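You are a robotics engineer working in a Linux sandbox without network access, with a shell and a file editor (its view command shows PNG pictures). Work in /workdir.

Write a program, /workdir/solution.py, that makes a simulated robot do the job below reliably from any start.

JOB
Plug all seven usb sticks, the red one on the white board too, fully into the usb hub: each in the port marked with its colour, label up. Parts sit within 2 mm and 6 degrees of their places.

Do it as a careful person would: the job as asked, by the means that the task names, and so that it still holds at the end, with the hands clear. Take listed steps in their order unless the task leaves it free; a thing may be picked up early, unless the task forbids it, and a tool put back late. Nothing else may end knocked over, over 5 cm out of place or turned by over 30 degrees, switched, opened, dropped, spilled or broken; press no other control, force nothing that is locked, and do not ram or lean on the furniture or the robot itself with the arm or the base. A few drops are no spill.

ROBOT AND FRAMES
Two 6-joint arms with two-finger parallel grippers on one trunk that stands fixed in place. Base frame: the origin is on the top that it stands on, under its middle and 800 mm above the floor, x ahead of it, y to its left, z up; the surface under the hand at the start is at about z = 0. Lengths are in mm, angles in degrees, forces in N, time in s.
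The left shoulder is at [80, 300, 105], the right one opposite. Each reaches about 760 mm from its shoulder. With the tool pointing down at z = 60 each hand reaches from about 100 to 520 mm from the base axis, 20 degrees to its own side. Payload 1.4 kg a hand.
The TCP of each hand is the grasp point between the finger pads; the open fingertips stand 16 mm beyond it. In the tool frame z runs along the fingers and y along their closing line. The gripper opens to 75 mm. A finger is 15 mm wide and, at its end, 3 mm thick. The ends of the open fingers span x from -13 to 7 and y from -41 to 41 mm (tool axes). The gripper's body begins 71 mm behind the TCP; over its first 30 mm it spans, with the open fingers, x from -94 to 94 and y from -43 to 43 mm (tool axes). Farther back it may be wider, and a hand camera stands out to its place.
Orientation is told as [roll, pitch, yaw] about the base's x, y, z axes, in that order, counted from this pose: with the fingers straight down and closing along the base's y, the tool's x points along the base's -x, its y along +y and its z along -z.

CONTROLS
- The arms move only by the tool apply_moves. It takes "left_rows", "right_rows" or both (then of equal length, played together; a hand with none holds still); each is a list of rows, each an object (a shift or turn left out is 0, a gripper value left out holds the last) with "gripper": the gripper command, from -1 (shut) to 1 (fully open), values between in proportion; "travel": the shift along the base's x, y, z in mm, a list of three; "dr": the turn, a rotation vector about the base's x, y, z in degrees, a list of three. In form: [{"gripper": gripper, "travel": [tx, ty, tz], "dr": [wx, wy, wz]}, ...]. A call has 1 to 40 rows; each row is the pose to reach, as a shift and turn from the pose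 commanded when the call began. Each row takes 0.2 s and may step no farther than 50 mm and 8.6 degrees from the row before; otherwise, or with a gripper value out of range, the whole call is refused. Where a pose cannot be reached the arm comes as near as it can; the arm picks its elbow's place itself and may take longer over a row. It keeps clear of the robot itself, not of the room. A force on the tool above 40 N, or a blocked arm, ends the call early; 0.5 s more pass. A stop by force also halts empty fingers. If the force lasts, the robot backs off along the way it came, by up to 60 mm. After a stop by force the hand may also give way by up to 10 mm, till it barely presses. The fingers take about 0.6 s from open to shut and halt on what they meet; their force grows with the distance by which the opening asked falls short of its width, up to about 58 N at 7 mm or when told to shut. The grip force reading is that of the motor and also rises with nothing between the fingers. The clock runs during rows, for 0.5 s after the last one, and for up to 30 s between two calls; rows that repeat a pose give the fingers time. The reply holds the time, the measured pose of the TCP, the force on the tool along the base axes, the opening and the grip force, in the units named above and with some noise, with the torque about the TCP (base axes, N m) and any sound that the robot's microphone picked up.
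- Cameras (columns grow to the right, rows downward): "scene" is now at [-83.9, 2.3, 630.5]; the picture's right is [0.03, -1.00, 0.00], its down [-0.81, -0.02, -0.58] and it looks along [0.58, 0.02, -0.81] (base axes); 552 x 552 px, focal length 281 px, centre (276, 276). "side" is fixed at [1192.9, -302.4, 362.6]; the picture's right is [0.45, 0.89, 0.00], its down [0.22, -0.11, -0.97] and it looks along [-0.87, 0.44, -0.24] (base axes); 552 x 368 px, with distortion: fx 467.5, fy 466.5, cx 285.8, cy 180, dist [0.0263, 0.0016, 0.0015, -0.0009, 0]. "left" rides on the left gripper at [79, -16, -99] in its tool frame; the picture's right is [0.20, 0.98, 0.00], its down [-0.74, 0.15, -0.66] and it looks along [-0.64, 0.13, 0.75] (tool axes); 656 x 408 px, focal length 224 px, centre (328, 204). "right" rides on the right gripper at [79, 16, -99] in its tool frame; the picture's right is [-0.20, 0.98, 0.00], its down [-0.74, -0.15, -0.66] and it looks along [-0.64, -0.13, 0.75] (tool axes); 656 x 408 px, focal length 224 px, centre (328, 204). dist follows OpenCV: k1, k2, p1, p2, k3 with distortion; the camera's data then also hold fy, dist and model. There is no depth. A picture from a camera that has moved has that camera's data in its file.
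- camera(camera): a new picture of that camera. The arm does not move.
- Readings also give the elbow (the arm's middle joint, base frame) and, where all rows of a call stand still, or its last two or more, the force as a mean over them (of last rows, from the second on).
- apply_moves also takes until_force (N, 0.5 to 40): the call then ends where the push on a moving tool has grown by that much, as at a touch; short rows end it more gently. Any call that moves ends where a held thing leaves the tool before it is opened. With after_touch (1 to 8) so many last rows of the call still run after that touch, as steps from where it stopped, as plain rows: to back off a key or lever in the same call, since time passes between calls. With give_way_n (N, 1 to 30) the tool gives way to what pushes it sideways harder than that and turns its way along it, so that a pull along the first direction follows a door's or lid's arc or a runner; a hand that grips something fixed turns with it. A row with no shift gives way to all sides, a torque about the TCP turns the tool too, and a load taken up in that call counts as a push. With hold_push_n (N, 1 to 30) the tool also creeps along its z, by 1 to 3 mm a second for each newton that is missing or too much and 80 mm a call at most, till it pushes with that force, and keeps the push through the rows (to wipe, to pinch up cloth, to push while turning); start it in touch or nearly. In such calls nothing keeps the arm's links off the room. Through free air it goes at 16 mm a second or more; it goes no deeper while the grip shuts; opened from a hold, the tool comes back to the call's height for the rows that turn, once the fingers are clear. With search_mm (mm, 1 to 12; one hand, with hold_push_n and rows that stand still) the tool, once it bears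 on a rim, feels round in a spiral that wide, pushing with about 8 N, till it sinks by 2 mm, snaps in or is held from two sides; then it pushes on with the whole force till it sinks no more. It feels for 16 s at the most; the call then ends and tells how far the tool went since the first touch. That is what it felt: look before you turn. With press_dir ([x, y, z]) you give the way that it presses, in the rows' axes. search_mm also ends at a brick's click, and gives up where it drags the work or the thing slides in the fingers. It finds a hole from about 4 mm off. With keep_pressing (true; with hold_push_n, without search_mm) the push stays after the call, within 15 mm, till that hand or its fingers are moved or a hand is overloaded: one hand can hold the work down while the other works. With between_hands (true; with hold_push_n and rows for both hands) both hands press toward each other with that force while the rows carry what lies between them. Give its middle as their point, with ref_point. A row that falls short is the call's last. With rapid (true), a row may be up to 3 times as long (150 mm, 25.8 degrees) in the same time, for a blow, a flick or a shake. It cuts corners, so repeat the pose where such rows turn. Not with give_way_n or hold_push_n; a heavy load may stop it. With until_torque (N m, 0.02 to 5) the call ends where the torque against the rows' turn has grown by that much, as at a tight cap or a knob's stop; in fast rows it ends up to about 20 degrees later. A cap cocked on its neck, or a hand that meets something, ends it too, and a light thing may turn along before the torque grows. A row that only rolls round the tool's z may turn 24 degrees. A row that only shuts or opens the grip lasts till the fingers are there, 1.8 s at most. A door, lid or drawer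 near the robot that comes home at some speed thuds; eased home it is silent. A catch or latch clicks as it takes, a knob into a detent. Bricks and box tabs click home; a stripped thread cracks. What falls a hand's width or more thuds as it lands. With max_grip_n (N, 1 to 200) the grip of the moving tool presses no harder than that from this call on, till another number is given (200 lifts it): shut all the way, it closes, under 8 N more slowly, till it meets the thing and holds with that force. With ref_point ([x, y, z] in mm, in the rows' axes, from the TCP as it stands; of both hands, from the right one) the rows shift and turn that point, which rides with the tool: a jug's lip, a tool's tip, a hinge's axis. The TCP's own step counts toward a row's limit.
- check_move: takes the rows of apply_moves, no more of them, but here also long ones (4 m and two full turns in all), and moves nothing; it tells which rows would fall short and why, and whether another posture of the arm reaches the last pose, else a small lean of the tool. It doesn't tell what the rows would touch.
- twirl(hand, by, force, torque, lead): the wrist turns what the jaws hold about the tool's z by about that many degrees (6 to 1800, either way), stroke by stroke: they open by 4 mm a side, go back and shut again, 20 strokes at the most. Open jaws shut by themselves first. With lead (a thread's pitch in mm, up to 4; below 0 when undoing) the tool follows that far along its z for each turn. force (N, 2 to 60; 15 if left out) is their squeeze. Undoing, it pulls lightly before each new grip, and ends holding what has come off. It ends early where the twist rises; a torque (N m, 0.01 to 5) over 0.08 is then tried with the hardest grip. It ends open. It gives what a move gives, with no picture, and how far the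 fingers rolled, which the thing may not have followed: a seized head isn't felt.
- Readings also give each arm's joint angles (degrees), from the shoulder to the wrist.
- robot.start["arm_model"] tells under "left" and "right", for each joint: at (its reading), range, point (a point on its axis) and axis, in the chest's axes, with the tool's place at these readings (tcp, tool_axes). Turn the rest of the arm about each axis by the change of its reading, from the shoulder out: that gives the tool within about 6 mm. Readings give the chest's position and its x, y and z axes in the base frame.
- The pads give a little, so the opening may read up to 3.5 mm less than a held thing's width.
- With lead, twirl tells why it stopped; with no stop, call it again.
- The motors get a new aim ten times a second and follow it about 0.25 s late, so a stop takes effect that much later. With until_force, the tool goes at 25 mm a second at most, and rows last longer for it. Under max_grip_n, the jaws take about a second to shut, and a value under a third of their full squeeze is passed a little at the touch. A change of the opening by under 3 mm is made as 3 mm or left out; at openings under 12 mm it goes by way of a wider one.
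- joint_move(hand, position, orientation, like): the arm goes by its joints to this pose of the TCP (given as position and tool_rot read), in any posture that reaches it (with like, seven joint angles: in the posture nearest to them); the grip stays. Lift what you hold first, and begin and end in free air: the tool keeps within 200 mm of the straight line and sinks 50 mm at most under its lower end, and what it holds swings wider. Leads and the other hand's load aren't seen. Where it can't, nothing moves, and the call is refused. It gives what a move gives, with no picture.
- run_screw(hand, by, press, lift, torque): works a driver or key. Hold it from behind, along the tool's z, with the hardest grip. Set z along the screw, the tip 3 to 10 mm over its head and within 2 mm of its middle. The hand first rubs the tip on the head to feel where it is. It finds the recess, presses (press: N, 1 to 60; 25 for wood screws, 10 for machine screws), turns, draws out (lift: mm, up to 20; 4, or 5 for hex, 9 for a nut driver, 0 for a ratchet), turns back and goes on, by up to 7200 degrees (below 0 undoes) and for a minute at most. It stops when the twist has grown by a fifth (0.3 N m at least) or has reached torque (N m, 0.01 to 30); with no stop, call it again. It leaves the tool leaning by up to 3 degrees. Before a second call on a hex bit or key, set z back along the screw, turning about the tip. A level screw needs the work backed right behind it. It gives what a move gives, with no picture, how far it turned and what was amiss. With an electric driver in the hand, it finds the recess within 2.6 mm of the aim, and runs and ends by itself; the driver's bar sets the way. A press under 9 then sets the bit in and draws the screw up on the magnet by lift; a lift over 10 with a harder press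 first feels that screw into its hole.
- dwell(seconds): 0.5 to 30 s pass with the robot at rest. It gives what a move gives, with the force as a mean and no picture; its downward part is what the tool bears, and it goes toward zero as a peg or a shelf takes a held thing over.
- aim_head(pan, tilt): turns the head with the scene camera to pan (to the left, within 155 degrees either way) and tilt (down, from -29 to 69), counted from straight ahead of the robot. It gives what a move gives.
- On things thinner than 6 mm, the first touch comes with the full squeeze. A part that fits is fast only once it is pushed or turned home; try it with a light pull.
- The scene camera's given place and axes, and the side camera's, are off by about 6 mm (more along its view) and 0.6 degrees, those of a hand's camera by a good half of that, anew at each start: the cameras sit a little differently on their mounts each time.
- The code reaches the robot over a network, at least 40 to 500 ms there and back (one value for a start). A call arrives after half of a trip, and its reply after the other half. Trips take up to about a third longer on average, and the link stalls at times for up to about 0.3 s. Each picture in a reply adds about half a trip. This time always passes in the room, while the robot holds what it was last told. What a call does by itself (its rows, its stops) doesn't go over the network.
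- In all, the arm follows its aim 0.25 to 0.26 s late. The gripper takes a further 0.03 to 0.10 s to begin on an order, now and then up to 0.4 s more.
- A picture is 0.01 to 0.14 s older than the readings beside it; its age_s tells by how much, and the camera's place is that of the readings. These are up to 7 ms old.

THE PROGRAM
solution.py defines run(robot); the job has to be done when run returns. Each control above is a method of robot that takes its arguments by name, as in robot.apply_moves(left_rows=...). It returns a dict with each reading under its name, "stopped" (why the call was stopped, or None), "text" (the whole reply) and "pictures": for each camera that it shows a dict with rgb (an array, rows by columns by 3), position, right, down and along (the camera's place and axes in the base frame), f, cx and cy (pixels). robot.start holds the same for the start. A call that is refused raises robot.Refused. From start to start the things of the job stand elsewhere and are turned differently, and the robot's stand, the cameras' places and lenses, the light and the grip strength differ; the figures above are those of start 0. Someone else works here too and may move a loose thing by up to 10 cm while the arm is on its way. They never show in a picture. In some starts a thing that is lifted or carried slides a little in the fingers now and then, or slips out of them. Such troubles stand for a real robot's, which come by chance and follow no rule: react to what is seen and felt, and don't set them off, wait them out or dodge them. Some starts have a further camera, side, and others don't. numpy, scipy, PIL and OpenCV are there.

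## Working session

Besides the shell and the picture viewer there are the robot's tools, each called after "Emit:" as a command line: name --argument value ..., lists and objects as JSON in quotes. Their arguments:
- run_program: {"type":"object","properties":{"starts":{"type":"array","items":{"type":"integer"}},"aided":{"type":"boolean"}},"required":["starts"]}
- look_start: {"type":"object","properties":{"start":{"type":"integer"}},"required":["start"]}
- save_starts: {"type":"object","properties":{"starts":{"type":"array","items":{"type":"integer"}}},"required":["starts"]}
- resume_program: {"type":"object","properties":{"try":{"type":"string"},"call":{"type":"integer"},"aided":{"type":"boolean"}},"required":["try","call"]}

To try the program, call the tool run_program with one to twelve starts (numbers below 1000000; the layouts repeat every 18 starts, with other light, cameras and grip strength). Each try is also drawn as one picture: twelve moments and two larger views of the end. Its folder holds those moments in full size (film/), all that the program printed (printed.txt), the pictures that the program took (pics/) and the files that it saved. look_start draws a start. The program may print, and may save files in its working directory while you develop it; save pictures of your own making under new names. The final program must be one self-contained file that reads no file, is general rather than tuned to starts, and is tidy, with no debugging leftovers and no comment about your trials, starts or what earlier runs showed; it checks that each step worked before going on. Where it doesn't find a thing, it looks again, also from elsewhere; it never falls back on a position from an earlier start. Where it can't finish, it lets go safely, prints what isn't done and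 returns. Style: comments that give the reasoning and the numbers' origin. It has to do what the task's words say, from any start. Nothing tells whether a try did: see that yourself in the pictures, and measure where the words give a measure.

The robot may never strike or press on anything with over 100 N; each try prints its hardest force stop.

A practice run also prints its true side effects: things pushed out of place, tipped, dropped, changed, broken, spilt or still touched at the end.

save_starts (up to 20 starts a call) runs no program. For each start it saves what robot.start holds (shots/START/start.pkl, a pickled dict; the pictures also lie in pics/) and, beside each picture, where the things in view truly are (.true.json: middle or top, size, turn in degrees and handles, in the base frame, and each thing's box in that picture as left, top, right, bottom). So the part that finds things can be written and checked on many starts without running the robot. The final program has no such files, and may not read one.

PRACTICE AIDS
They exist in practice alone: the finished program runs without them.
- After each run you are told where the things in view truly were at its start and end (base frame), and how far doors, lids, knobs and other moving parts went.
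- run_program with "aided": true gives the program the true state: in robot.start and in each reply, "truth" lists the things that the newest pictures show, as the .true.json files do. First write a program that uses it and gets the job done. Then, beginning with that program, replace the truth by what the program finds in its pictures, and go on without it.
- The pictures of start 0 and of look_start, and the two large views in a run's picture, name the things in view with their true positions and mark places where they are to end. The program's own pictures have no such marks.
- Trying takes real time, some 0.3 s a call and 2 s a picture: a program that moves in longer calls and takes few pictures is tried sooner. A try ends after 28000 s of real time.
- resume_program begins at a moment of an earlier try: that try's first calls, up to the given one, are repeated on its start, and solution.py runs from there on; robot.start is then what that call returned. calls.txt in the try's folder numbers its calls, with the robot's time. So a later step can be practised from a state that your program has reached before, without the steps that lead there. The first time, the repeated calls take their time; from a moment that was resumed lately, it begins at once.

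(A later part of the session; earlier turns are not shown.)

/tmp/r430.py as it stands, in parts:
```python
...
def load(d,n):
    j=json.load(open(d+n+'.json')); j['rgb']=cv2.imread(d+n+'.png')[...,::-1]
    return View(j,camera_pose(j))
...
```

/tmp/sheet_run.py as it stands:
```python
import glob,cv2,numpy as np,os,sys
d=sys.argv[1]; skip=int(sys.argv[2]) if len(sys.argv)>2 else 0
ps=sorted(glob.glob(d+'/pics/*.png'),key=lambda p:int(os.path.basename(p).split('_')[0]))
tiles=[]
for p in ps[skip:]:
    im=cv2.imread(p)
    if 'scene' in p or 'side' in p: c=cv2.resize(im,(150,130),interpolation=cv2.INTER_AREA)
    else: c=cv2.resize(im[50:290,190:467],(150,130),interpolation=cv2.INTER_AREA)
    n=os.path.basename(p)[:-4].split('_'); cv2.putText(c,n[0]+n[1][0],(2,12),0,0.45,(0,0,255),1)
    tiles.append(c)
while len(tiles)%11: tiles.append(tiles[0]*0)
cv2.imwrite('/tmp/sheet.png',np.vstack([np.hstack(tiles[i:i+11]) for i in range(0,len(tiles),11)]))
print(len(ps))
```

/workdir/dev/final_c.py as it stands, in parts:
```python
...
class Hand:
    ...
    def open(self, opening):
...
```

View /tmp/s513.png

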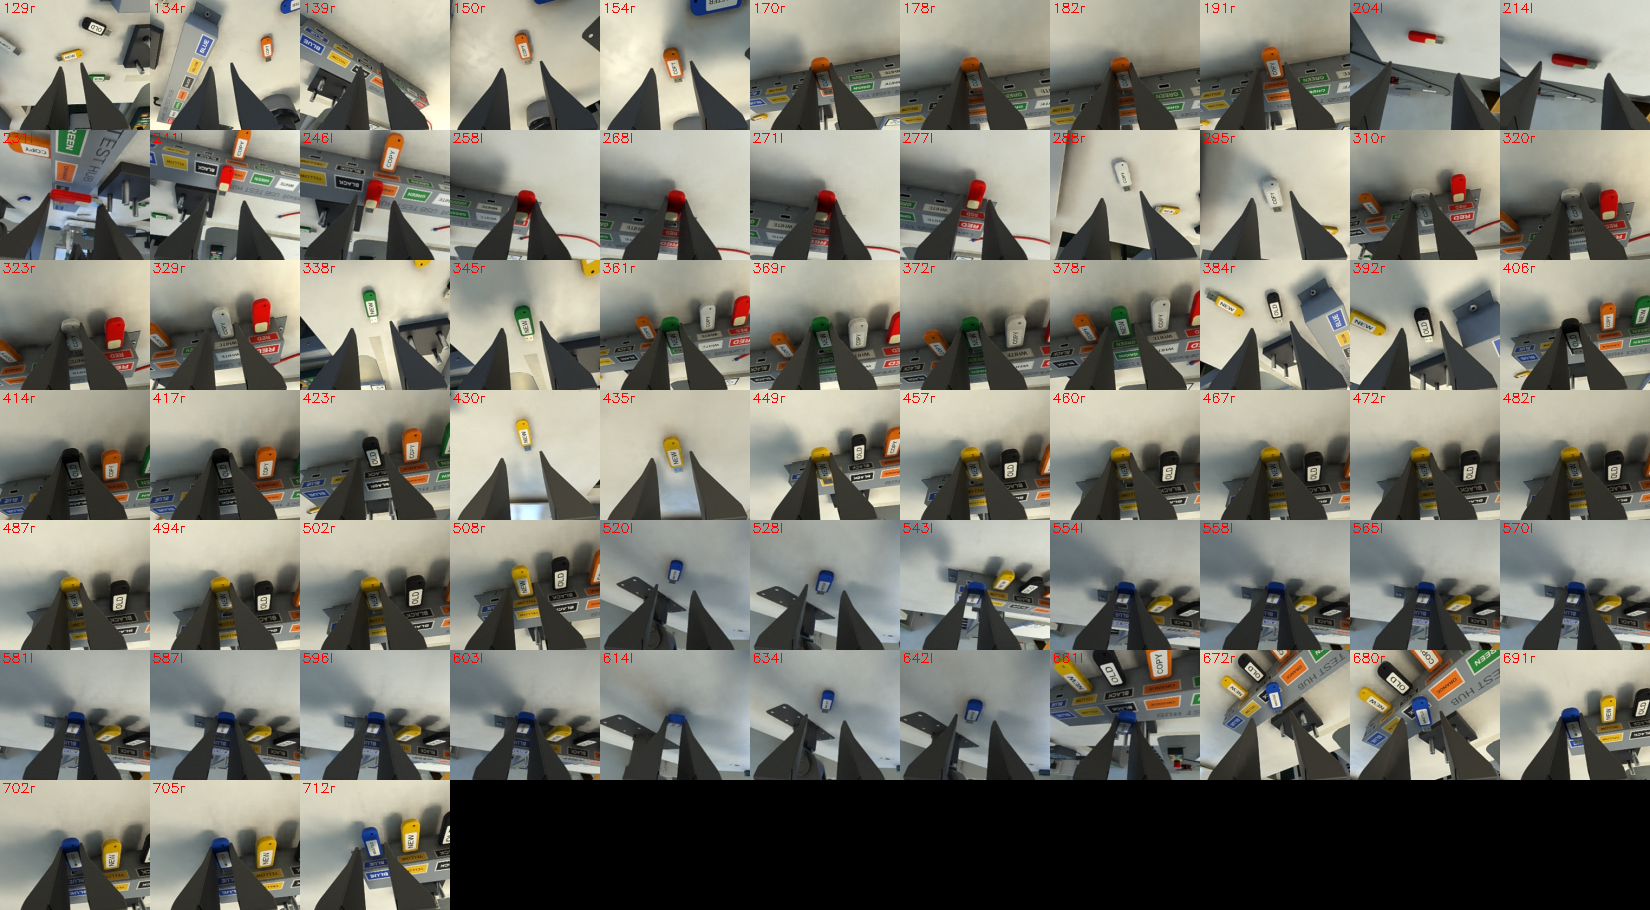

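View /tmp/s511.png

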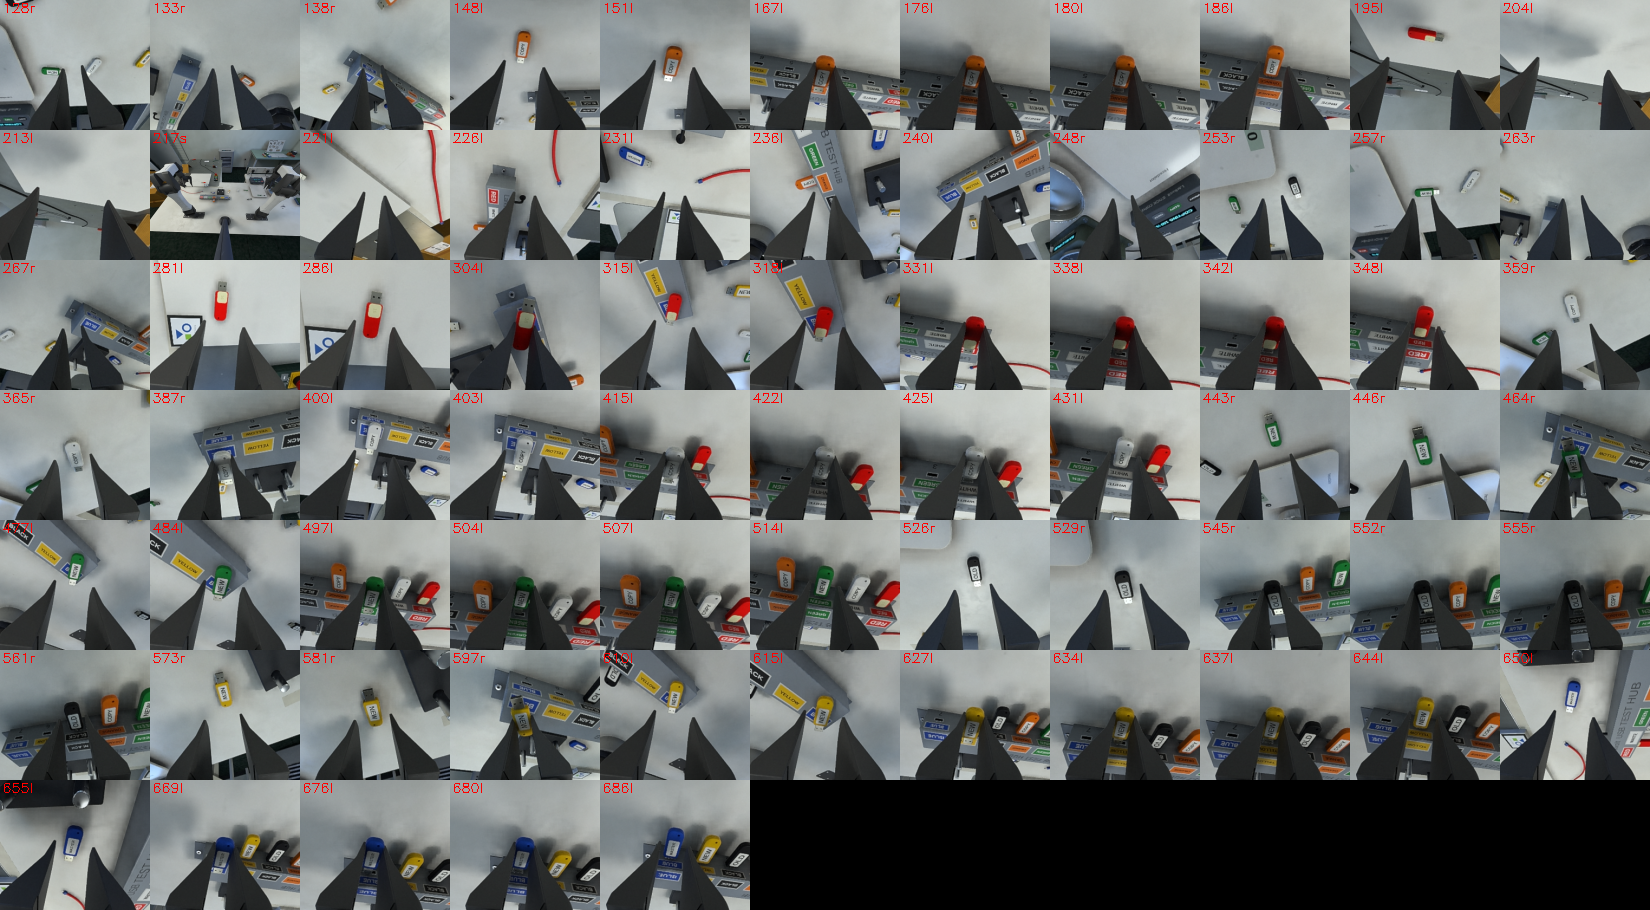

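View /tmp/s514.png

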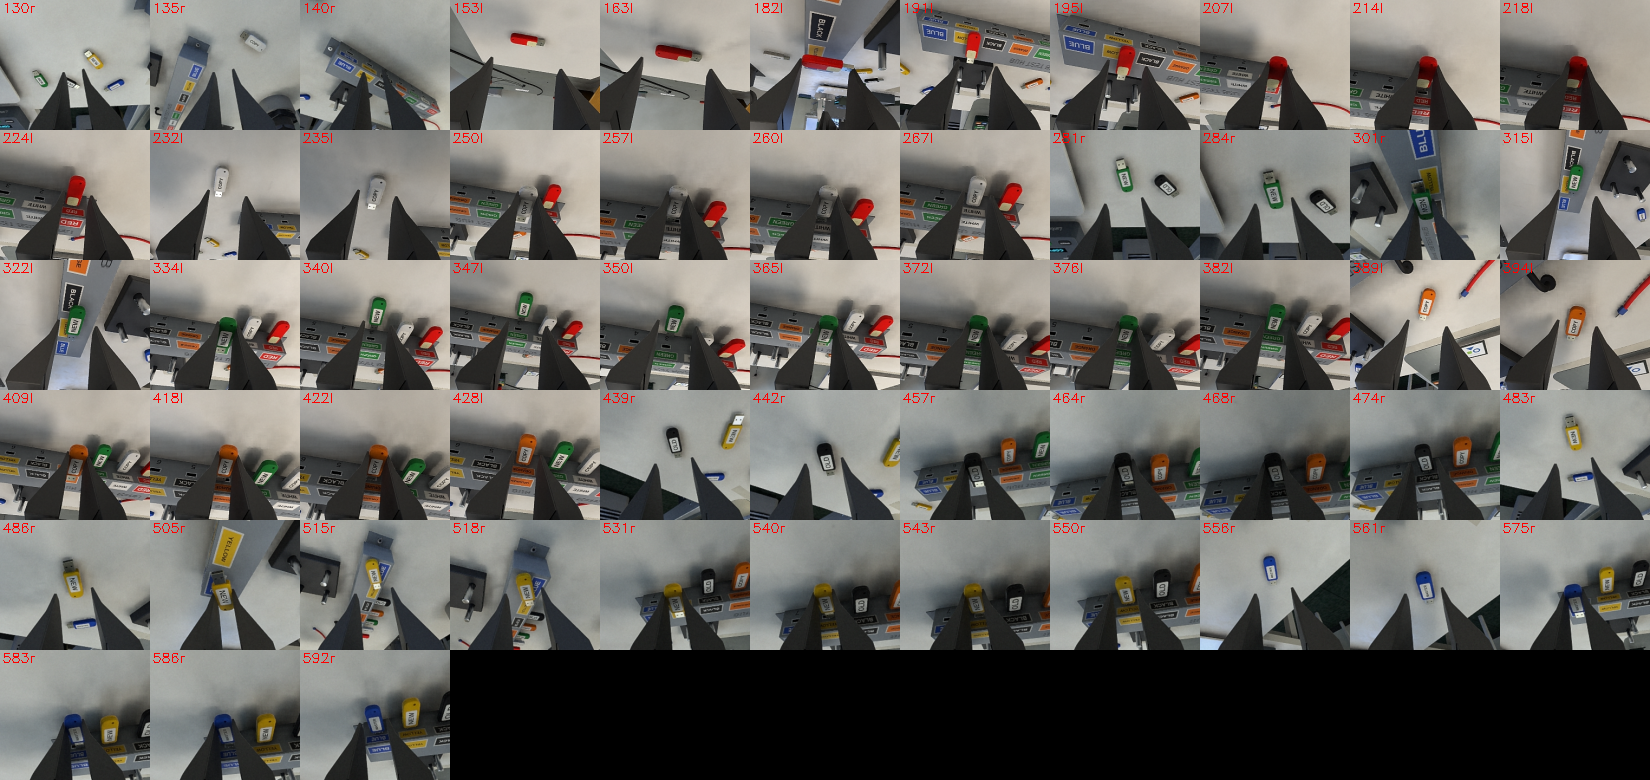

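```bash
cd /workdir; cat > /tmp/ends.py <<'E'
import glob,cv2,numpy as np,sys
ds=sorted(glob.glob(f'/workdir/runs/{sys.argv[1]}_start*'))
T=[]
for d in ds:
    f=sorted(glob.glob(d+'/film/*.png'))[-1]; im=cv2.imread(f)
    c=cv2.resize(im[215:345,130:330],(400,260),interpolation=cv2.INTER_CUBIC)
    cv2.putText(c,d[-3:],(2,16),0,0.6,(0,0,255),2); T.append(c)
while len(T)%4: T.append(T[0]*0)
cv2.imwrite('/tmp/ends.png',np.vstack([np.hstack(T[i:i+4]) for i in range(0,len(T),4)]))
print(im.shape)
E
python3 /tmp/ends.py 037
```

```text
(400, 640, 3)
```

View /tmp/ends.png

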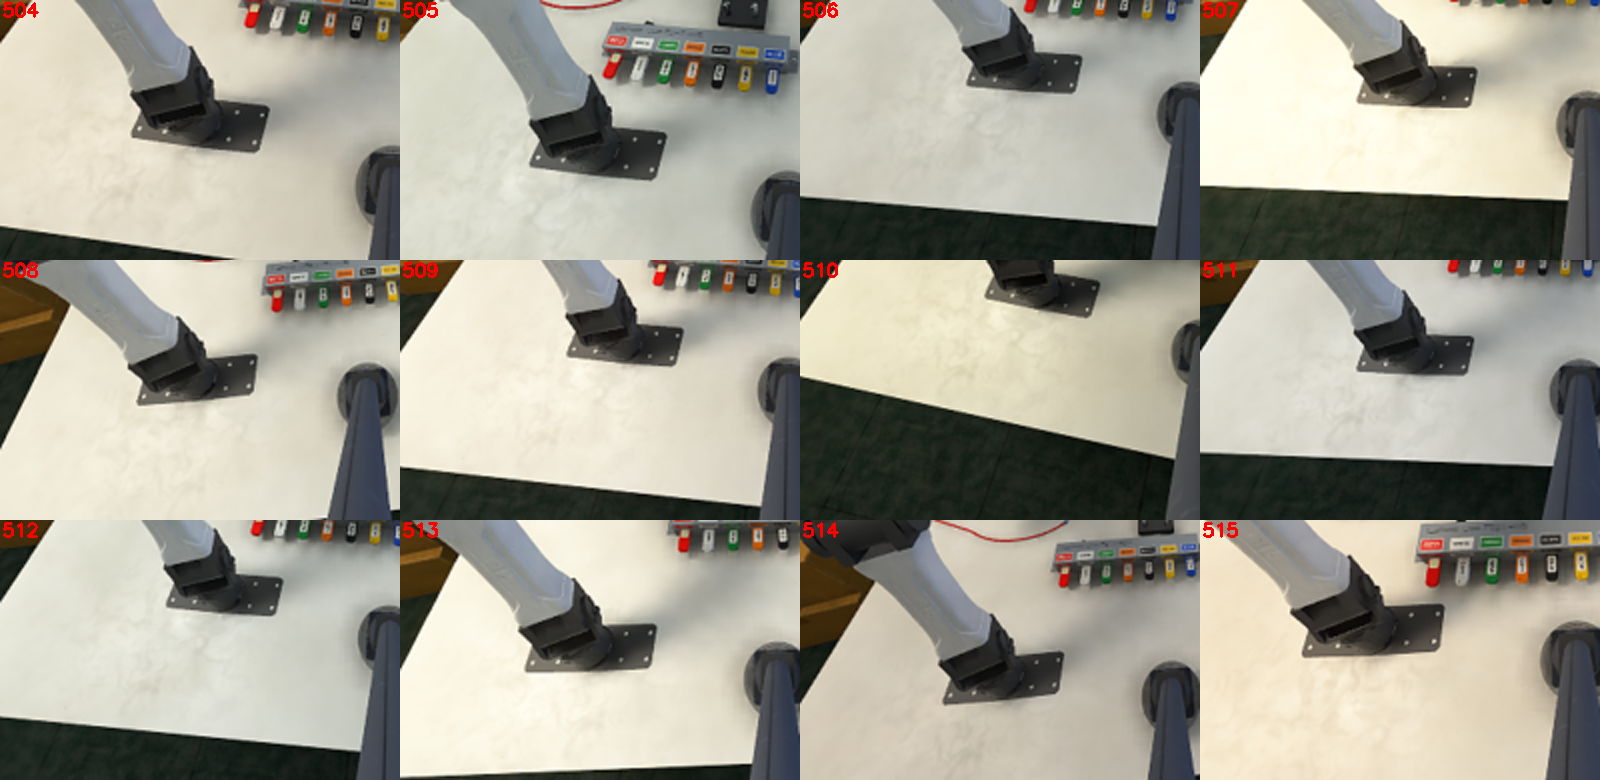

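```bash
cd /workdir; sed -i 's/im\[215:345,130:330\],(400,260)/im[150:270,215:415],(400,240)/' /tmp/ends.py; python3 /tmp/ends.py 037
```

```text
(400, 640, 3)
```

View /tmp/ends.png

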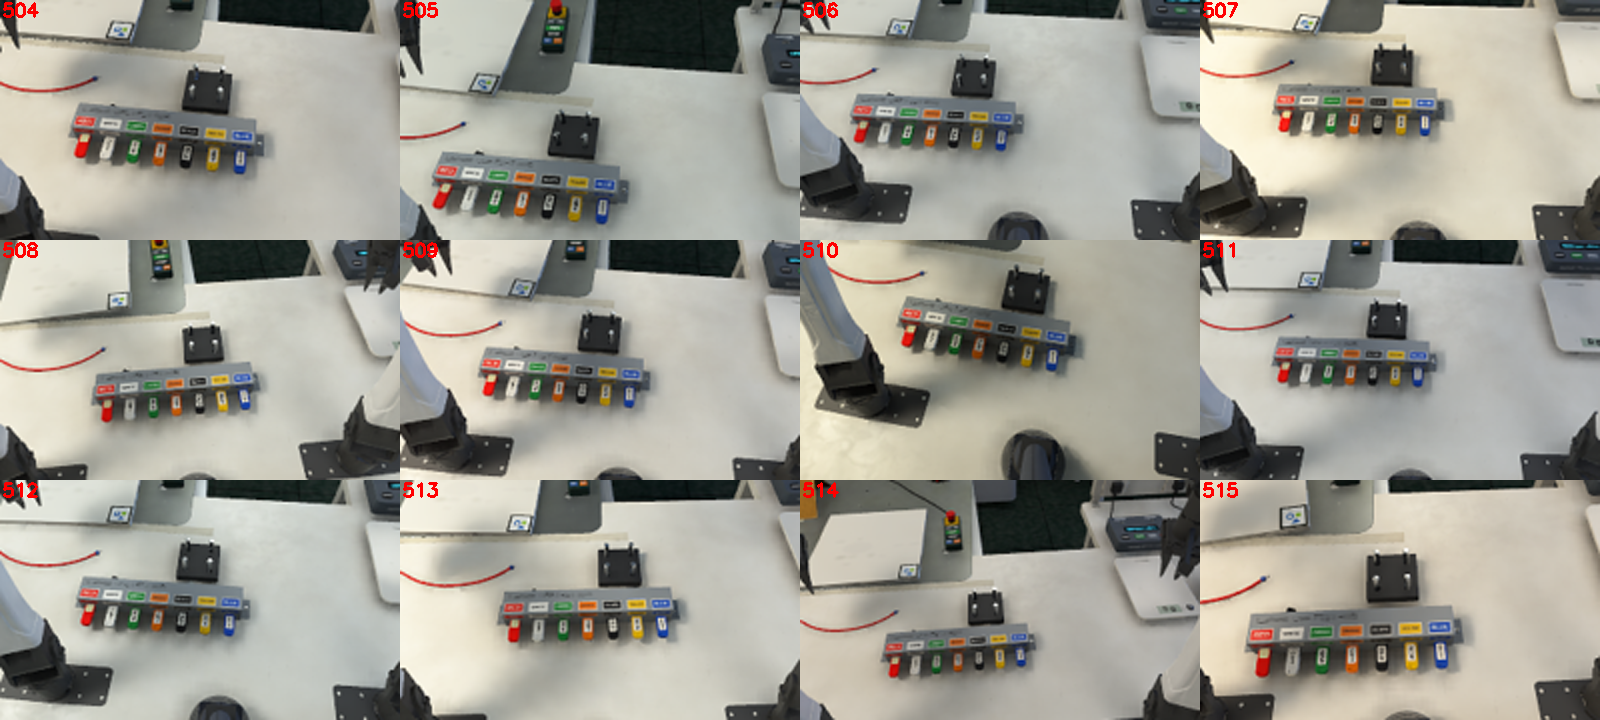

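```bash
cd /workdir; cat dev/rec.py; cat dev/e31.py | head -30; python3 /tmp/sheet_run.py runs/037_start505 27
```

```text
# dev only
import pickle, time
np.set_printoptions(suppress=True, linewidth=190)
REC = None
class Recorder:
    def __init__(self, robot):
        global REC
        REC = self
        self._r = robot; self.start = robot.start; self.Refused = robot.Refused; self.log = [('start', {}, robot.start)]
        self.spent = {}; self.n = {}; self.kept = []; self.lines = []; self.shots = 0; self.loud = 0; self.calls = 0; self.t = 0; self.truth = None; self.t0 = time.time()
    def __getattr__(self, name):
        f = getattr(self._r, name)
        def call(**k):
            t=time.time(); o = f(**k); self.spent[name]=self.spent.get(name,0)+time.time()-t; self.n[name]=self.n.get(name,0)+1; self.calls += name != 'check_move'; self.t = o.get('t', self.t)
            if name == 'camera': self.shots += 1; self.truth = o.get('truth')
            self.log.append((name, k, {**{a: b for a, b in o.items() if a != 'pictures'}, 'call': self.calls,
                                       'pictures': {c: {a: b for a, b in p.items() if a != 'rgb'} for c, p in o.get('pictures', {}).items()}}))
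            return o
        return call
    def save(self):
        print('real', round(time.time() - self.t0), 'cpu', round(time.process_time()), 'sim', round(self.t), 'loud', self.loud)
        pickle.dump(self.log, open('log.pkl', 'wb')); pickle.dump(self.kept, open('kept.pkl', 'wb')); open('notes.txt', 'w').write('\n'.join(self.lines) + '\n')
def note(*a, quiet=False):
    line = ' '.join(map(str, a)).replace('np.float64', '').replace('array', '')
    REC.lines.append('%4d %5.0f ' % (REC.calls, REC.t) + line)
    if not quiet:
        REC.loud += 1
        if REC.loud < 4: print(REC.calls, line[:100])
def keep(tag, view, **data):
    REC.kept.append(dict(data, tag=tag, call=view.call, truth=view.truth, pose=view.pose, f=view.f, centre=view.centre, hidden=cv2.imencode('.png', view.hidden)[1]))
_init = View.__init__
def _view(self, *a):
    _init(self, *a); self.call, self.truth = REC.calls, REC.truth
View.__init__ = _view
def rpy(T): return Rotation.from_matrix(T[:3, :3]).as_euler('xyz', degrees=True)
def show(T): return np.r_[T[:3, 3], rpy(T)].round(2)
# dev: lets sticks fall on purpose, to practise the recovery
_carry = Job.carry_on
STATE = {'colour': None, 'done': set(), 'job': None}
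def carry_on(self, colour):
    STATE['colour'], STATE['job'] = colour, self
    _carry(self, colour)
Job.carry_on = carry_on
_ga = Recorder.__getattr__
def ga(self, name):
    f = _ga(self, name)
    if name != 'apply_moves': return f
    def call(**k):
        job = STATE['job']; side = 'left' if 'left_rows' in k else 'right'; rows = k[side + '_rows']
        if 'rng' not in STATE: STATE['rng'] = np.random.default_rng(int(abs(self.start['left_position'][0] * 977 + self.start['right_position'][2] * 131)))
        rng = STATE['rng']
        if job and STATE['colour'] not in STATE['done'] and len(rows) > 14 and np.linalg.norm(rows[-1]['travel']) > 60:
            hand = job.hands[side == 'right']
            if hand.held is not None and rng.random() < 0.75:
                STATE['done'].add(STATE['colour'])
                cut_ = int(rng.integers(3, len(rows) - 7)); rows = rows[:cut_ + 4]
                rows[cut_]['gripper'] = min(1, (hand.opening + 8) / 37.5 - 1); rows[cut_ + 3]['gripper'] = -1
                f(**{side + '_rows': rows})
                o = dict(f(**{side + '_rows': [{'gripper': -1}] * 3})); o['stopped'] = 'DROP'
                return o
        return f(**k)
    return call
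Recorder.__getattr__ = ga
83
```

View /tmp/sheet.png

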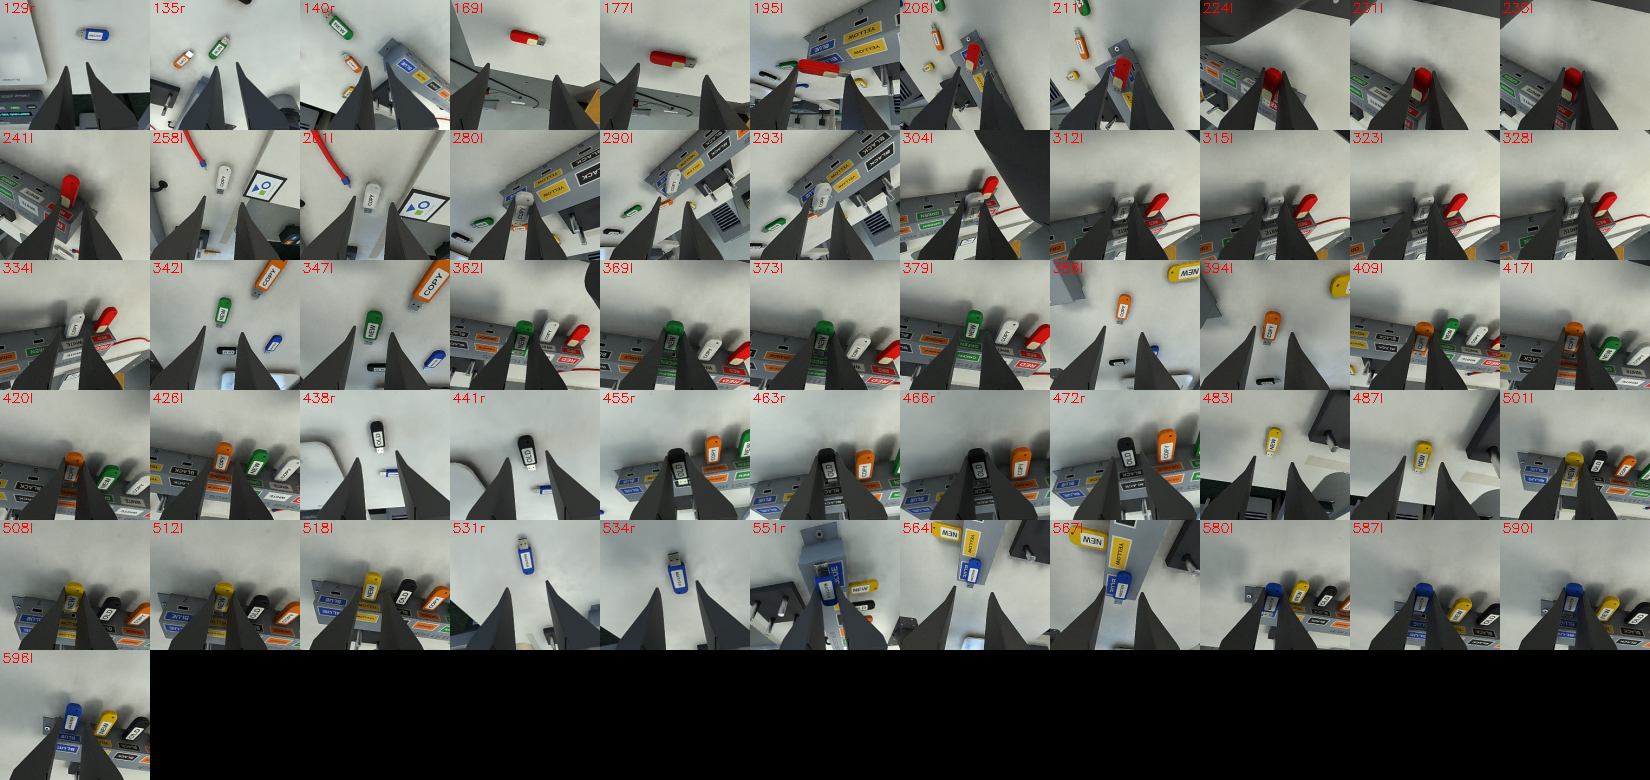

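```bash
cd /workdir; for d in runs/032_start307 runs/032_start325 runs/032_start308; do echo == $d; awk '/red left .* to red/{p=1} p{print} /red in/{if(p&&$0~/red in/) c++; if(c>=1&&/red in 1[12]/) exit}' $d/notes.txt | cut -c1-200; python3 - <<E
import pickle
L=pickle.load(open('$d/log.pkl','rb'))
last=None
for n,k,o in L:
    for t in (o.get('truth') or []):
        if t['name']=='usb stick' and abs(t['centre'][1]-318)<8 and t['centre'][0]<200 and t['centre'][2]<30:
            s=(t['centre'],t.get('turn'),{a:b for a,b in t.items() if a not in('name','centre','turn','size','box')})
            if s[:2]!=(last or (0,0))[:2]: print(o['call'],n,s)
            last=s
E
done 2>&1 | cut -c1-220
```

```text
== runs/032_start307
  81   272 red left (0, 0, -33.5, -1) to red
  83   275   inspect red 0.76 ((0.54), ([-0.5,  0.3, -0.4,  0.2, -0.1,  0.9]))
  89   285   grasp [ 0.1  0.5  0.7 -0.2  0.2  0.2] 20.0 [ 0.2 -0.7  0.3]
  94   298   load red 0.71 ((0.64), False) ((0.56), ([ 0.8,  0.1,  0.5, -0. ,  0.4, -1.3]))
  94   298     hub (1.3, ([-2.5, -0.1, -1.9]), ([ 0.6, -0.2, -0.2]))
  98   306   load red 0.75 None ((0.48), ([-0.2, -0.4, -0.7, -0. ,  2.1, -1.3]))
  98   306     hub (1.9, ([-2.4,  0.8, -1.2]), ([ 0.7, -0.1, -0.2]))
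  98   306   touch red [-0.2  2.9 -1.8] [-0.   2.7 -2.1  0.1  6.3 -7. ] grip [ 1.1  0.1  0.4  0.   2.2 -2.5] [-4.4  0.   0.4]
 100   315   load red 0.73 None ((0.49), ([ 0. , -0. ,  0.1, -0. , -0.3,  0.2]))
 100   315     hub (1.3, ([-2.7,  1.2, -1.1]), ([ 0.7, -0.1, -0. ]))
 100   315   swept red [ 4.6 -0.6 -1.9] [ 4.9 -1.2 -1.9] [-3.3 -1.2 -1.6]
 100   315    dropped rows [24 25 26] of 27
 101   321   pushed red 18.0 [13.6  2.8  2.7] [0.6 5.5 5.8]
 104   324     hub (2.3, ([-3.9,  1.3, -1.5]), ([0.8, 0.2, 0.1]))
 104   324   depth red 0.55 9 ((0.49), ([13.1, -0.3,  0.2, -0.3, -1.6, -2.5]))
 104   324 red in 13.1 left
 104   324    blocked white left (0, -8, 0)
 104   324    blocked white left (0, -18, 0)
 104   324    blocked white left (0, 6, 0)
 104   324    blocked white left (0, -28, 0)
 104   324    blocked white left (0, -36, 0)
 104   324    blocked white left (0, -7, 16)
 104   324    blocked white left (0, -42, 0)
 104   324    blocked white left (0, -14, 16)
 104   324   plan [('left', (0, -8, 0), [-144.0, -45.0]), ('left', (0, -14, 24), 'white')]
 107   335   spot white 0.81 [382. 327.   5.] -90 ((1.25), (0.42), 'white', 0.74)
 107   335 white left (0, -8, 0) to 121
 110   340   inspect white 0.7 ((0.54), ([ 0.2, -0.6, -0.1,  0.8,  1.4, -0.2]))
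 111   343   ground 5 -4.4 z 0.7 [ 0.1 -1.2 -0.6]
 112   345   ground 11 -4.6 z 0.4 [-1.7 -0.8  1.8]
 117   352   grasp [-0.1 -0.5 -0.2 -0.  -0.1 -0.1] 18.6 [ 0.1  0.1 -0.7]
 122   363   load white 0.68 None ((0.52), ([ 0.2,  0. ,  0.1, -0. ,  0.7, -0.3]))
 122   363     hub (1.6, ([-0.1, -0.4, -0. ]), ([-0.3, -0. , -0.1]))
 123   366   set [-0.2  0.9 -0.2  0.2  0.  -0.1] [ 0.6 -1.3  1.1]
 125   369   plan [('left', (0, -14, 24), 'white')]
 127   374   inspect white 0.58 ((0.47), ([ 1.1, -1.3,  1.2, -0.4,  1. , -0.1]))
 127   374 white left (0, -14, 24) to white
 131   381   inspect white 0.66 ((0.53), ([-0.3,  0.2, -0.3, -0.5,  0.2,  0. ]))
 135   388   grasp [ 0.9  0.3 -0.2 -0.2  0.2 -0.1] 19.7 [-0.4  1.  -0.1]
 139   398   load white 0.45 None ((0.75), ([-0.7,  0.8, -0.2,  0. , -1. , -0.3]))
 139   398     hub (1.2, ([-0.8, -0.8, -0.3]), ([-0.1,  0.3, -0.6]))
 143   404   load white 0.42 None ((0.67), ([ 0.1,  0. , -0. , -0. ,  0.2,  0.6]))
 143   404     hub (0.7, ([ 0.1, -1.5, -0.1]), ([-0.2,  0.1, -0.5]))
 143   404   touch white [ 0.2 -3.9 -1.4] [ 0.  -3.9 -1.3  0.4  0.6  0.6] grip [ 0.2  0.7 -0.1 -0.  -0.8  0.4] [-2.8  0.2 -1.7]
 145   413   load white 0.36 None ((0.68), ([-0.2,  0.2, -0. ,  0. , -0.2, -0.9]))
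 145   413     hub (0.8, ([ 0.1, -1.2, -0.2]), ([-0.1,  0.1, -0.4]))
 145   413   swept white [ 4.1  1.1 -0.1] [ 3.9  0.7 -0. ] [-2.  -0.2 -1. ]
 146   420   pushed white 18.0 [10.5  0.6 -0.1] [-1.4  1.5 -1.3]
 149   422     hub (1.3, ([-2. , -0.7,  0.3]), ([ 0.1,  0.4, -0.5]))
 149   422   depth white 0.66 9 ((0.54), ([11.6, -0.5, -0. ,  0.3,  0.6, -0.8]))
 149   422 white in 11.6 left
 149   422   plan [('left', (0, -8, 0), 'green')]
 151   432   spot green 0.9 [252. -91.   5.] -99 ((2.51), (0.18), 'green', 0.91)
 151   432 green left (0, -8, 0) to green
 155   439   inspect green 0.88 ((0.22), ([ 0. ,  0.2,  0.2, -0.1, -0.4, -0.1]))
 156   442   ground 5 1.2 z 2.3 [0.  0.8 3.3]
 161   450   grasp [-0.1 -0.2 -0.2 -0.2 -0.1 -0.3] 18.6 [-0.8 -0.1  1. ]
 165   460   load green 0.7 None ((0.52), ([ 0.3,  0.2,  0.5,  0. , -0.5,  0.1]))
 165   460     hub (2.0, ([-0.9, -0.3, -0.3]), ([ 0.1, -0.1, -0.1]))
 169   467   load green 0.68 None ((0.46), ([ 0. , -0.1,  0.1,  0. , -0.4, -0.6]))
 169   467     hub (1.3, ([-0.8,  0.4, -0.2]), ([ 0.3, -0.2,  0.1]))
 169   467   touch green [ 1.2 -4.5 -0.7] [-0.1 -4.8  0.2  0.   0.4 -0.9] grip [-1.2 -0.2  1.4  0.  -0.4 -0.6] [-3.3  0.2 -0.1]
 171   476   load green 0.65 None ((0.43), ([-0. ,  0. ,  0. ,  0. , -0.1, -0. ]))
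 171   476     hub (1.6, ([-0.3,  0.4,  0.1]), ([ 0.4, -0.3,  0.1]))
 171   476   swept green [ 4.5 -0.4  0.9] [ 4.1 -0.5  0.7] [-2.2  0.2 -1.1]
 172   483   pushed green 18.0 [10.8 -1.2  0.1] [ 1.4 -0.1  0.1]
 175   486     hub (1.8, ([-1.6, -0.2, -0.4]), ([ 0.2, -0. , -0.3]))
 175   486   depth green 0.82 9 ((0.41), ([12.5, -0.1, -0.1,  0.9,  0.7,  0.5]))
 175   486 green in 12.5 left
 175   486   plan [('left', (0, -8, 0), 'orange')]
 179   497   spot orange 0.94 [308. -30.   4.] -111 ((1.08), (0.23), 'orange', 0.92)
 179   497 orange left (0, -8, 0) to orange
 181   500   inspect orange 0.89 ((0.27), ([ 0.4, -0.6,  0.3, -0.2, -0.3, -0.1]))
 182   503   ground 5 0.8 z 1.1 [-0.4  0.8  2.7]
 187   511   grasp [ 0.8 -0.  -0.4  0.  -0.1 -0.1] 18.6 [-0.3 -0.2  0. ]
 192   522   load orange 0.72 None ((0.55), ([-0.2,  0.3,  0. ,  0. , -0.5,  0. ]))
 192   522     hub (1.5, ([-0.5, -0.8,  0. ]), ([-0.1, -0.1, -0.1]))
 196   529   load orange 0.68 None ((0.54), ([ 0. , -0.1,  0.2, -0. , -0.7, -0.5]))
 196   529     hub (1.1, ([-0.2, -0.1,  0.4]), ([-0. , -0.2,  0. ]))
 196   529   touch orange [ 1.6 -5.  -0.5] [-0.  -5.4  0.9  0.  -0.2 -0.8] grip [-0.9 -0.2  1.4  0.  -0.7 -0.7] [-2.2  0.7  0.4]
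 198   538   load orange 0.65 None ((0.53), ([-0.1,  0. , -0.1, -0. ,  0.2, -0. ]))
 198   538     hub (1.6, ([ 0.1, -0. ,  0.2]), ([ 0.1, -0.2,  0.1]))
 198   538   swept orange [ 4.3 -0.6  0.6] [ 4.  -0.7  0.6] [-1.8 -0.1  0.2]
 199   545   pushed orange 18.0 [10.7 -0.9  0.1] [-1.9  0.4  0.9]
 202   547     hub (1.7, ([-1.1, -0.7,  0.2]), ([ 0. , -0.1, -0.3]))
 202   547   depth orange 0.86 9 ((0.43), ([12.3, -0.1, -0.1,  0.9,  0.8,  0.6]))
 202   547 orange in 12.3 left
 203   555   plan [('right', (0, -8, 0), 'black')]
 206   561   spot black 0.83 [ 268. -188.    3.] 6 ((5.42), (0.21), 'black', 0.82)
 206   561 black right (0, -8, 0) to black
 208   564   inspect black 0.79 ((0.28), ([ 0. , -0.7,  0. , -0.1,  0.4, -0.1]))
 209   568   ground 5 0.7 z 2.5 [-0.6 -0.4  4.3]
 214   576   grasp [ 0.4  0.5 -0.2 -0.1 -0.  -0.1] 18.6 [0.2 0.3 1.3]
 218   584   load black 0.79 None ((0.39), ([ 0. , -0.1, -0.1,  0. ,  1. ,  0.5]))
 218   584     hub (1.2, ([1.5, 1.1, 1. ]), ([ 0.3,  0.1, -0.1]))
 223   592   load black 0.83 None ((0.36), ([ 0.1, -0.1,  0.3,  0. , -0.6, -0.3]))
 223   592     hub (0.6, ([2.7, 0.4, 0.4]), ([ 0.2, -0.1, -0.2]))
 223   592   touch black [1.7 6.3 2. ] [-0.1  6.7  3.4  0.2 -0.4 -0.1] grip [-1.3  0.3  1.5  0.   0.6  0.1] [-1.2  4.9  0.4]
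 225   601   load black 0.79 None ((0.29), ([-0. ,  0. ,  0. , -0. , -0. , -0.2]))
 225   601     hub (1.0, ([ 2.6, -0. ,  0.2]), ([ 0.1, -0.1, -0.3]))
 225   601   swept black [ 4.  -0.3  0.5] [4.  0.  0.6] [-1.7  1.7  0.7]
 226   608   pushed black 18.0 [10.6  0.5 -0.2] [-0.3 -2.3 -1.3]
 229   611     hub (0.6, ([-0.3,  0.8,  0.3]), ([ 0.,  0., -0.]))
 229   611   depth black 0.81 9 ((0.31), ([12.6,  0.1, -0.2,  0.9,  0.7,  0. ]))
 229   611 black in 12.6 right
 230   618   plan [('left', (0, -8, 0), 'yellow')]
 233   625   spot yellow 0.85 [403.  16.   3.] 0 ((-0.65), (0.31), 'yellow', 0.88)
 233   625 yellow left (0, -8, 0) to yellow
 237   632   inspect yellow 0.87 ((0.37), ([-0.3,  0.8, -0.4,  0.6,  1. ,  0. ]))
 238   636   ground 5 0.3 z -0.7 [-0.4 -0.3 -0.3]
 243   644   grasp [ 1.  -0.1 -0.1 -0.1  0.   0. ] 18.6 [-1.   0.4 -0.4]
 247   651   load yellow 0.61 None ((0.57), ([-0.2,  0.3, -0.3,  0. ,  0.5,  0.8]))
 247   651     hub (0.7, ([-0.2, -1. ,  0.4]), ([-0.2,  0.1, -0.1]))
 251   658   load yellow 0.6 None ((0.58), ([-0.1,  0.1, -0.3, -0. ,  1.1, -0.3]))
 251   658     hub (0.7, ([ 0.5, -0.8,  0.6]), ([-0.1,  0. ,  0.1]))
 251   658   touch yellow [ 1.  -4.2 -0.9] [-0.  -4.5 -0.  -0.   1.4 -0.8] grip [-0.1  0.1  0.4 -0.   1.9  0.3] [-2.1  1.2 -0.8]
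 253   667   load yellow 0.61 None ((0.59), ([-0. , -0.1, -0. , -0. ,  0. , -0.2]))
 253   667     hub (0.6, ([ 0.6, -0.7,  0.7]), ([-0. , -0.2,  0.2]))
 253   667   swept yellow [ 4.   0.  -0.1] [ 3.9 -0.3 -0.2] [-2.3  2.3 -1.7]
 254   674   pushed yellow 18.0 [11.1 -0.1 -0.2] [-2.6  2.2 -0.3]
 257   676     hub (0.8, ([-0.8, -1.2,  0.5]), ([-0.1,  0.1, -0.2]))
 257   676   depth yellow 0.83 9 ((0.44), ([11.9, -0.1, -0.4,  1.5,  1.7, -0. ]))
 257   676 yellow in 11.9 left
 258   684   plan [('right', (180, -8, 0), [-154.0, -90.0]), ('left', (0, -8, 0), 'blue')]
 260   691   spot blue 0.89 [ 357. -166.    4.] -96 ((1.25), (0.27), 'blue', 0.89)
 260   691 blue right (180, -8, 0) to 9
 264   698   inspect blue 0.8 ((0.31), ([-0.5, -0.9,  0.6, -0.7, -0.5,  0.2]))
 265   701   ground 5 -0.2 z 1.1 [-1.2 -0.3  1.9]
 270   709   grasp [-0.  -0.2 -0.3 -0.  -0.  -0. ] 18.6 [ 0.1 -0.4 -0.6]
 276   720   load blue 0.73 None ((0.66), ([ 0. ,  0.4,  0.3, -0. , -1. , -0. ]))
 276   720     hub None
 277   722   set [0.9 0.1 1.2 0.1 0.  0.1] [0.6 1.6 1.6]
 279   725   plan [('left', (0, -8, 0), 'blue')]
 283   742   inspect blue 0.84 ((0.34), ([ 1.1, -0.2,  1. , -0.1,  1. ,  0.2]))
 283   742 blue left (0, -8, 0) to blue
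 287   749   inspect blue 0.88 ((0.36), ([ 0.2, -1. , -0.2, -0.2,  0.7, -0.2]))
 291   756   grasp [ 0.6  0.   0.6 -0.2 -0.1 -0. ] 18.6 [-0.1  0.  -0.6]
 296   767   load blue 0.75 None ((0.54), ([-0.2,  0.1,  0. ,  0. , -0.6,  0.4]))
 296   767     hub (0.6, ([-0.7, -1.7,  1. ]), ([-0.3,  0.3, -0.3]))
 300   773   load blue 0.71 None ((0.49), ([ 0.1, -0. ,  0.3,  0. , -0.5, -0.7]))
 300   773     hub (0.5, ([ 1.1, -1.2,  0.9]), ([-0.1,  0.1,  0.1]))
 300   773   touch blue [ 1.1 -5.7  1.2] [-0.1 -6.   2.1 -0.1 -0.2 -1. ] grip [-0.7 -0.1  1.9  0.  -0.7 -0.4] [-3.6  0.8 -0.8]
 302   782   load blue 0.65 None ((0.47), ([-0. ,  0. , -0. ,  0. ,  0.1,  0.2]))
 302   782     hub (0.8, ([ 1. , -1.2,  0.5]), ([-0.1,  0.1,  0.1]))
 302   782   swept blue [ 4.  -0.3  0.6] [ 4.1 -0.2  0.9] [-2.5 -1.8  2.4]
 303   789   pushed blue 18.0 [10.7 -0.2 -0. ] [ 0.4 -2.3  0.3]
 306   791     hub (0.9, ([-1.3, -1.8,  0.9]), ([-0.2,  0.2, -0.3]))
 306   791   depth blue 0.87 9 ((0.37), ([12.5,  0.3, -0.1,  0.5,  1.1,  0.4]))
 306   791 blue in 12.5 left
95 apply_moves ([174.0, 323.0, 25.0], None, {'yaw': 175.0, 'tilt': 3, 'foot_top_z': [19.0, 31.0]})
96 apply_moves ([177.0, 325.0, 24.0], None, {'yaw': 175.0, 'tilt': 3, 'foot_top_z': [18.0, 30.0]})
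97 apply_moves ([181.0, 324.0, 24.0], None, {'yaw': 175.0, 'tilt': 4, 'foot_top_z': [18.0, 30.0]})
99 apply_moves ([186.0, 320.0, 23.0], None, {'yaw': 176.0, 'tilt': 1, 'foot_top_z': [18.0, 28.0]})
101 apply_moves ([193.0, 319.0, 23.0], None, {'yaw': 176.0, 'tilt': 1, 'foot_top_z': [18.0, 27.0]})
== runs/032_start325
  81   284 red left (0, 0, -31, -1) to red
  83   287   inspect red 0.75 ((0.51), ([-0.4,  0.1, -0.4,  0.1, -0.3,  0.3]))
  87   294   grasp [-0.2  0.5 -1.  -0.2  0.  -0. ] 19.7 [ 0.  -0.6  0.3]
  92   309   load red 0.71 None ((0.45), ([ 0.4,  0.1,  0.1, -0. ,  0.6, -1. ]))
  92   309     hub (1.3, ([-4.1,  0.4, -1.3]), ([ 0.8,  0.3, -0. ]))
  97   318   load red 0.73 None ((0.4), ([-0.1, -0.2, -0.5,  0. ,  1.5, -0.7]))
  97   318     hub (2.1, ([-3.5,  0.1, -1.3]), ([ 0.8,  0.1, -0.2]))
  97   318   touch red [ 0.1  5.6 -1.7] [-0.   5.6 -1.7  0.1  5.9 -6.6] grip [-0.1 -0.5 -1.2  0.   2.3 -1.8] [-2.9 -0.7 -0.8]
  99   327   load red 0.74 None ((0.42), ([-0. ,  0. , -0.2,  0. ,  0.5,  0.2]))
  99   327     hub (2.0, ([-3.6,  0.1, -1.5]), ([ 0.7,  0.2, -0.2]))
  99   327   swept red [ 4.5 -0.6 -1.4] [ 4.4 -0.5 -1.5] [-3.3 -2.2 -1.8]
  99   327    dropped rows [25 26] of 27
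 100   334    ?? left ["left hand out of reach, approached as far as the arm can: row 25 (row 25: the arm would meet the robot's body; short by 4.0 mm and"]
 100   334   pushed red 18.0 [13.5  1.7  2.2] [2.6 3.7 2. ]
 103   337     hub (2.6, ([-4.8,  0.7, -1.6]), ([0.8, 0.3, 0.1]))
 103   337   depth red 0.61 9 ((0.49), ([12.8, -0.3, -0.3, -0.6, -0.1, -2.8]))
 103   337 red in 12.8 left
93 apply_moves ([173.0, 323.0, 26.0], None, {'yaw': 175.0, 'tilt': 4, 'foot_top_z': [20.0, 33.0]})
98 apply_moves ([186.0, 320.0, 23.0], None, {'yaw': 176.0, 'tilt': 2, 'foot_top_z': [18.0, 29.0]})
100 apply_moves ([193.0, 320.0, 23.0], None, {'yaw': 176.0, 'tilt': 1, 'foot_top_z': [18.0, 27.0]})
101 apply_moves ([193.0, 319.0, 23.0], None, {'yaw': 176.0, 'tilt': 0, 'foot_top_z': [18.0, 27.0]})
== runs/032_start308
 108   352 red left (0, 6, -33.5, -1) to red
 110   355   inspect red 0.74 ((0.52), ([-0.3, -0.3, -0.1,  0.4,  0.4,  0.3]))
 116   366   grasp [ 0.6  0.1 -0.1  0.1  0.   0.1] 20.0 [ 0.6 -0.4  0.3]
 121   380   load red 0.73 None ((0.53), ([-0.1, -0.1, -0. ,  0. ,  0.2, -0. ]))
 121   380     hub (1.0, ([ 1.2,  3. , -0.2]), ([ 0.2, -0.4,  0.3]))
 125   387   load red 0.75 ((0.52), False) ((0.43), ([-0.2, -0.8, -0.9, -0. ,  3. , -2.6]))
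 125   387     hub (1.5, ([ 2.4,  3.1, -0.8]), ([ 0.2, -0.5,  0.1]))
 125   387   touch red [-0.4  4.1 -0.3] [ 0.   3.8 -0.7  0.   7.4 -8.5] grip [ 0.8 -1.2 -1.5 -0.   2.9 -2.6] [-3.4 -0.6  0.2]
 127   397   load red 0.73 None ((0.45), ([-0.3, -0.5, -0.8,  0. ,  2.2, -1.1]))
 127   397     hub (1.3, ([ 2. ,  3.2, -0.3]), ([ 0.3, -0.5,  0.1]))
 127   397   swept red [ 4.2 -0.7 -0.3] [ 4.2 -1.6 -2.1] [-2.4 -1.1 -1.5]
 127   397    dropped rows [25 26] of 27
 128   403   pushed red 18.0 [12.8  0.2  0.7] [-2.4  1.7 -1. ]
 131   406     hub (2.1, ([ 1.3,  3. , -0.4]), ([ 0.2, -0.2,  0.3]))
 131   406   depth red 0.79 9 ((0.46), ([12.4,  0.3, -0.4,  0.5,  0.4, -0.3]))
 131   406 red in 12.4 left
122 apply_moves ([176.0, 325.0, 27.0], None, {'yaw': 174.0, 'tilt': 4, 'foot_top_z': [21.0, 33.0]})
122 check_move ([175.0, 325.0, 27.0], None, {'yaw': 174.0, 'tilt': 4, 'foot_top_z': [21.0, 33.0]})
126 apply_moves ([185.0, 320.0, 24.0], None, {'yaw': 176.0, 'tilt': 3, 'foot_top_z': [18.0, 30.0]})
128 apply_moves ([194.0, 318.0, 23.0], None, {'yaw': -179.0, 'tilt': 2, 'foot_top_z': [18.0, 28.0]})
129 apply_moves ([193.0, 318.0, 23.0], None, {'yaw': -180.0, 'tilt': 1, 'foot_top_z': [18.0, 27.0]})
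```

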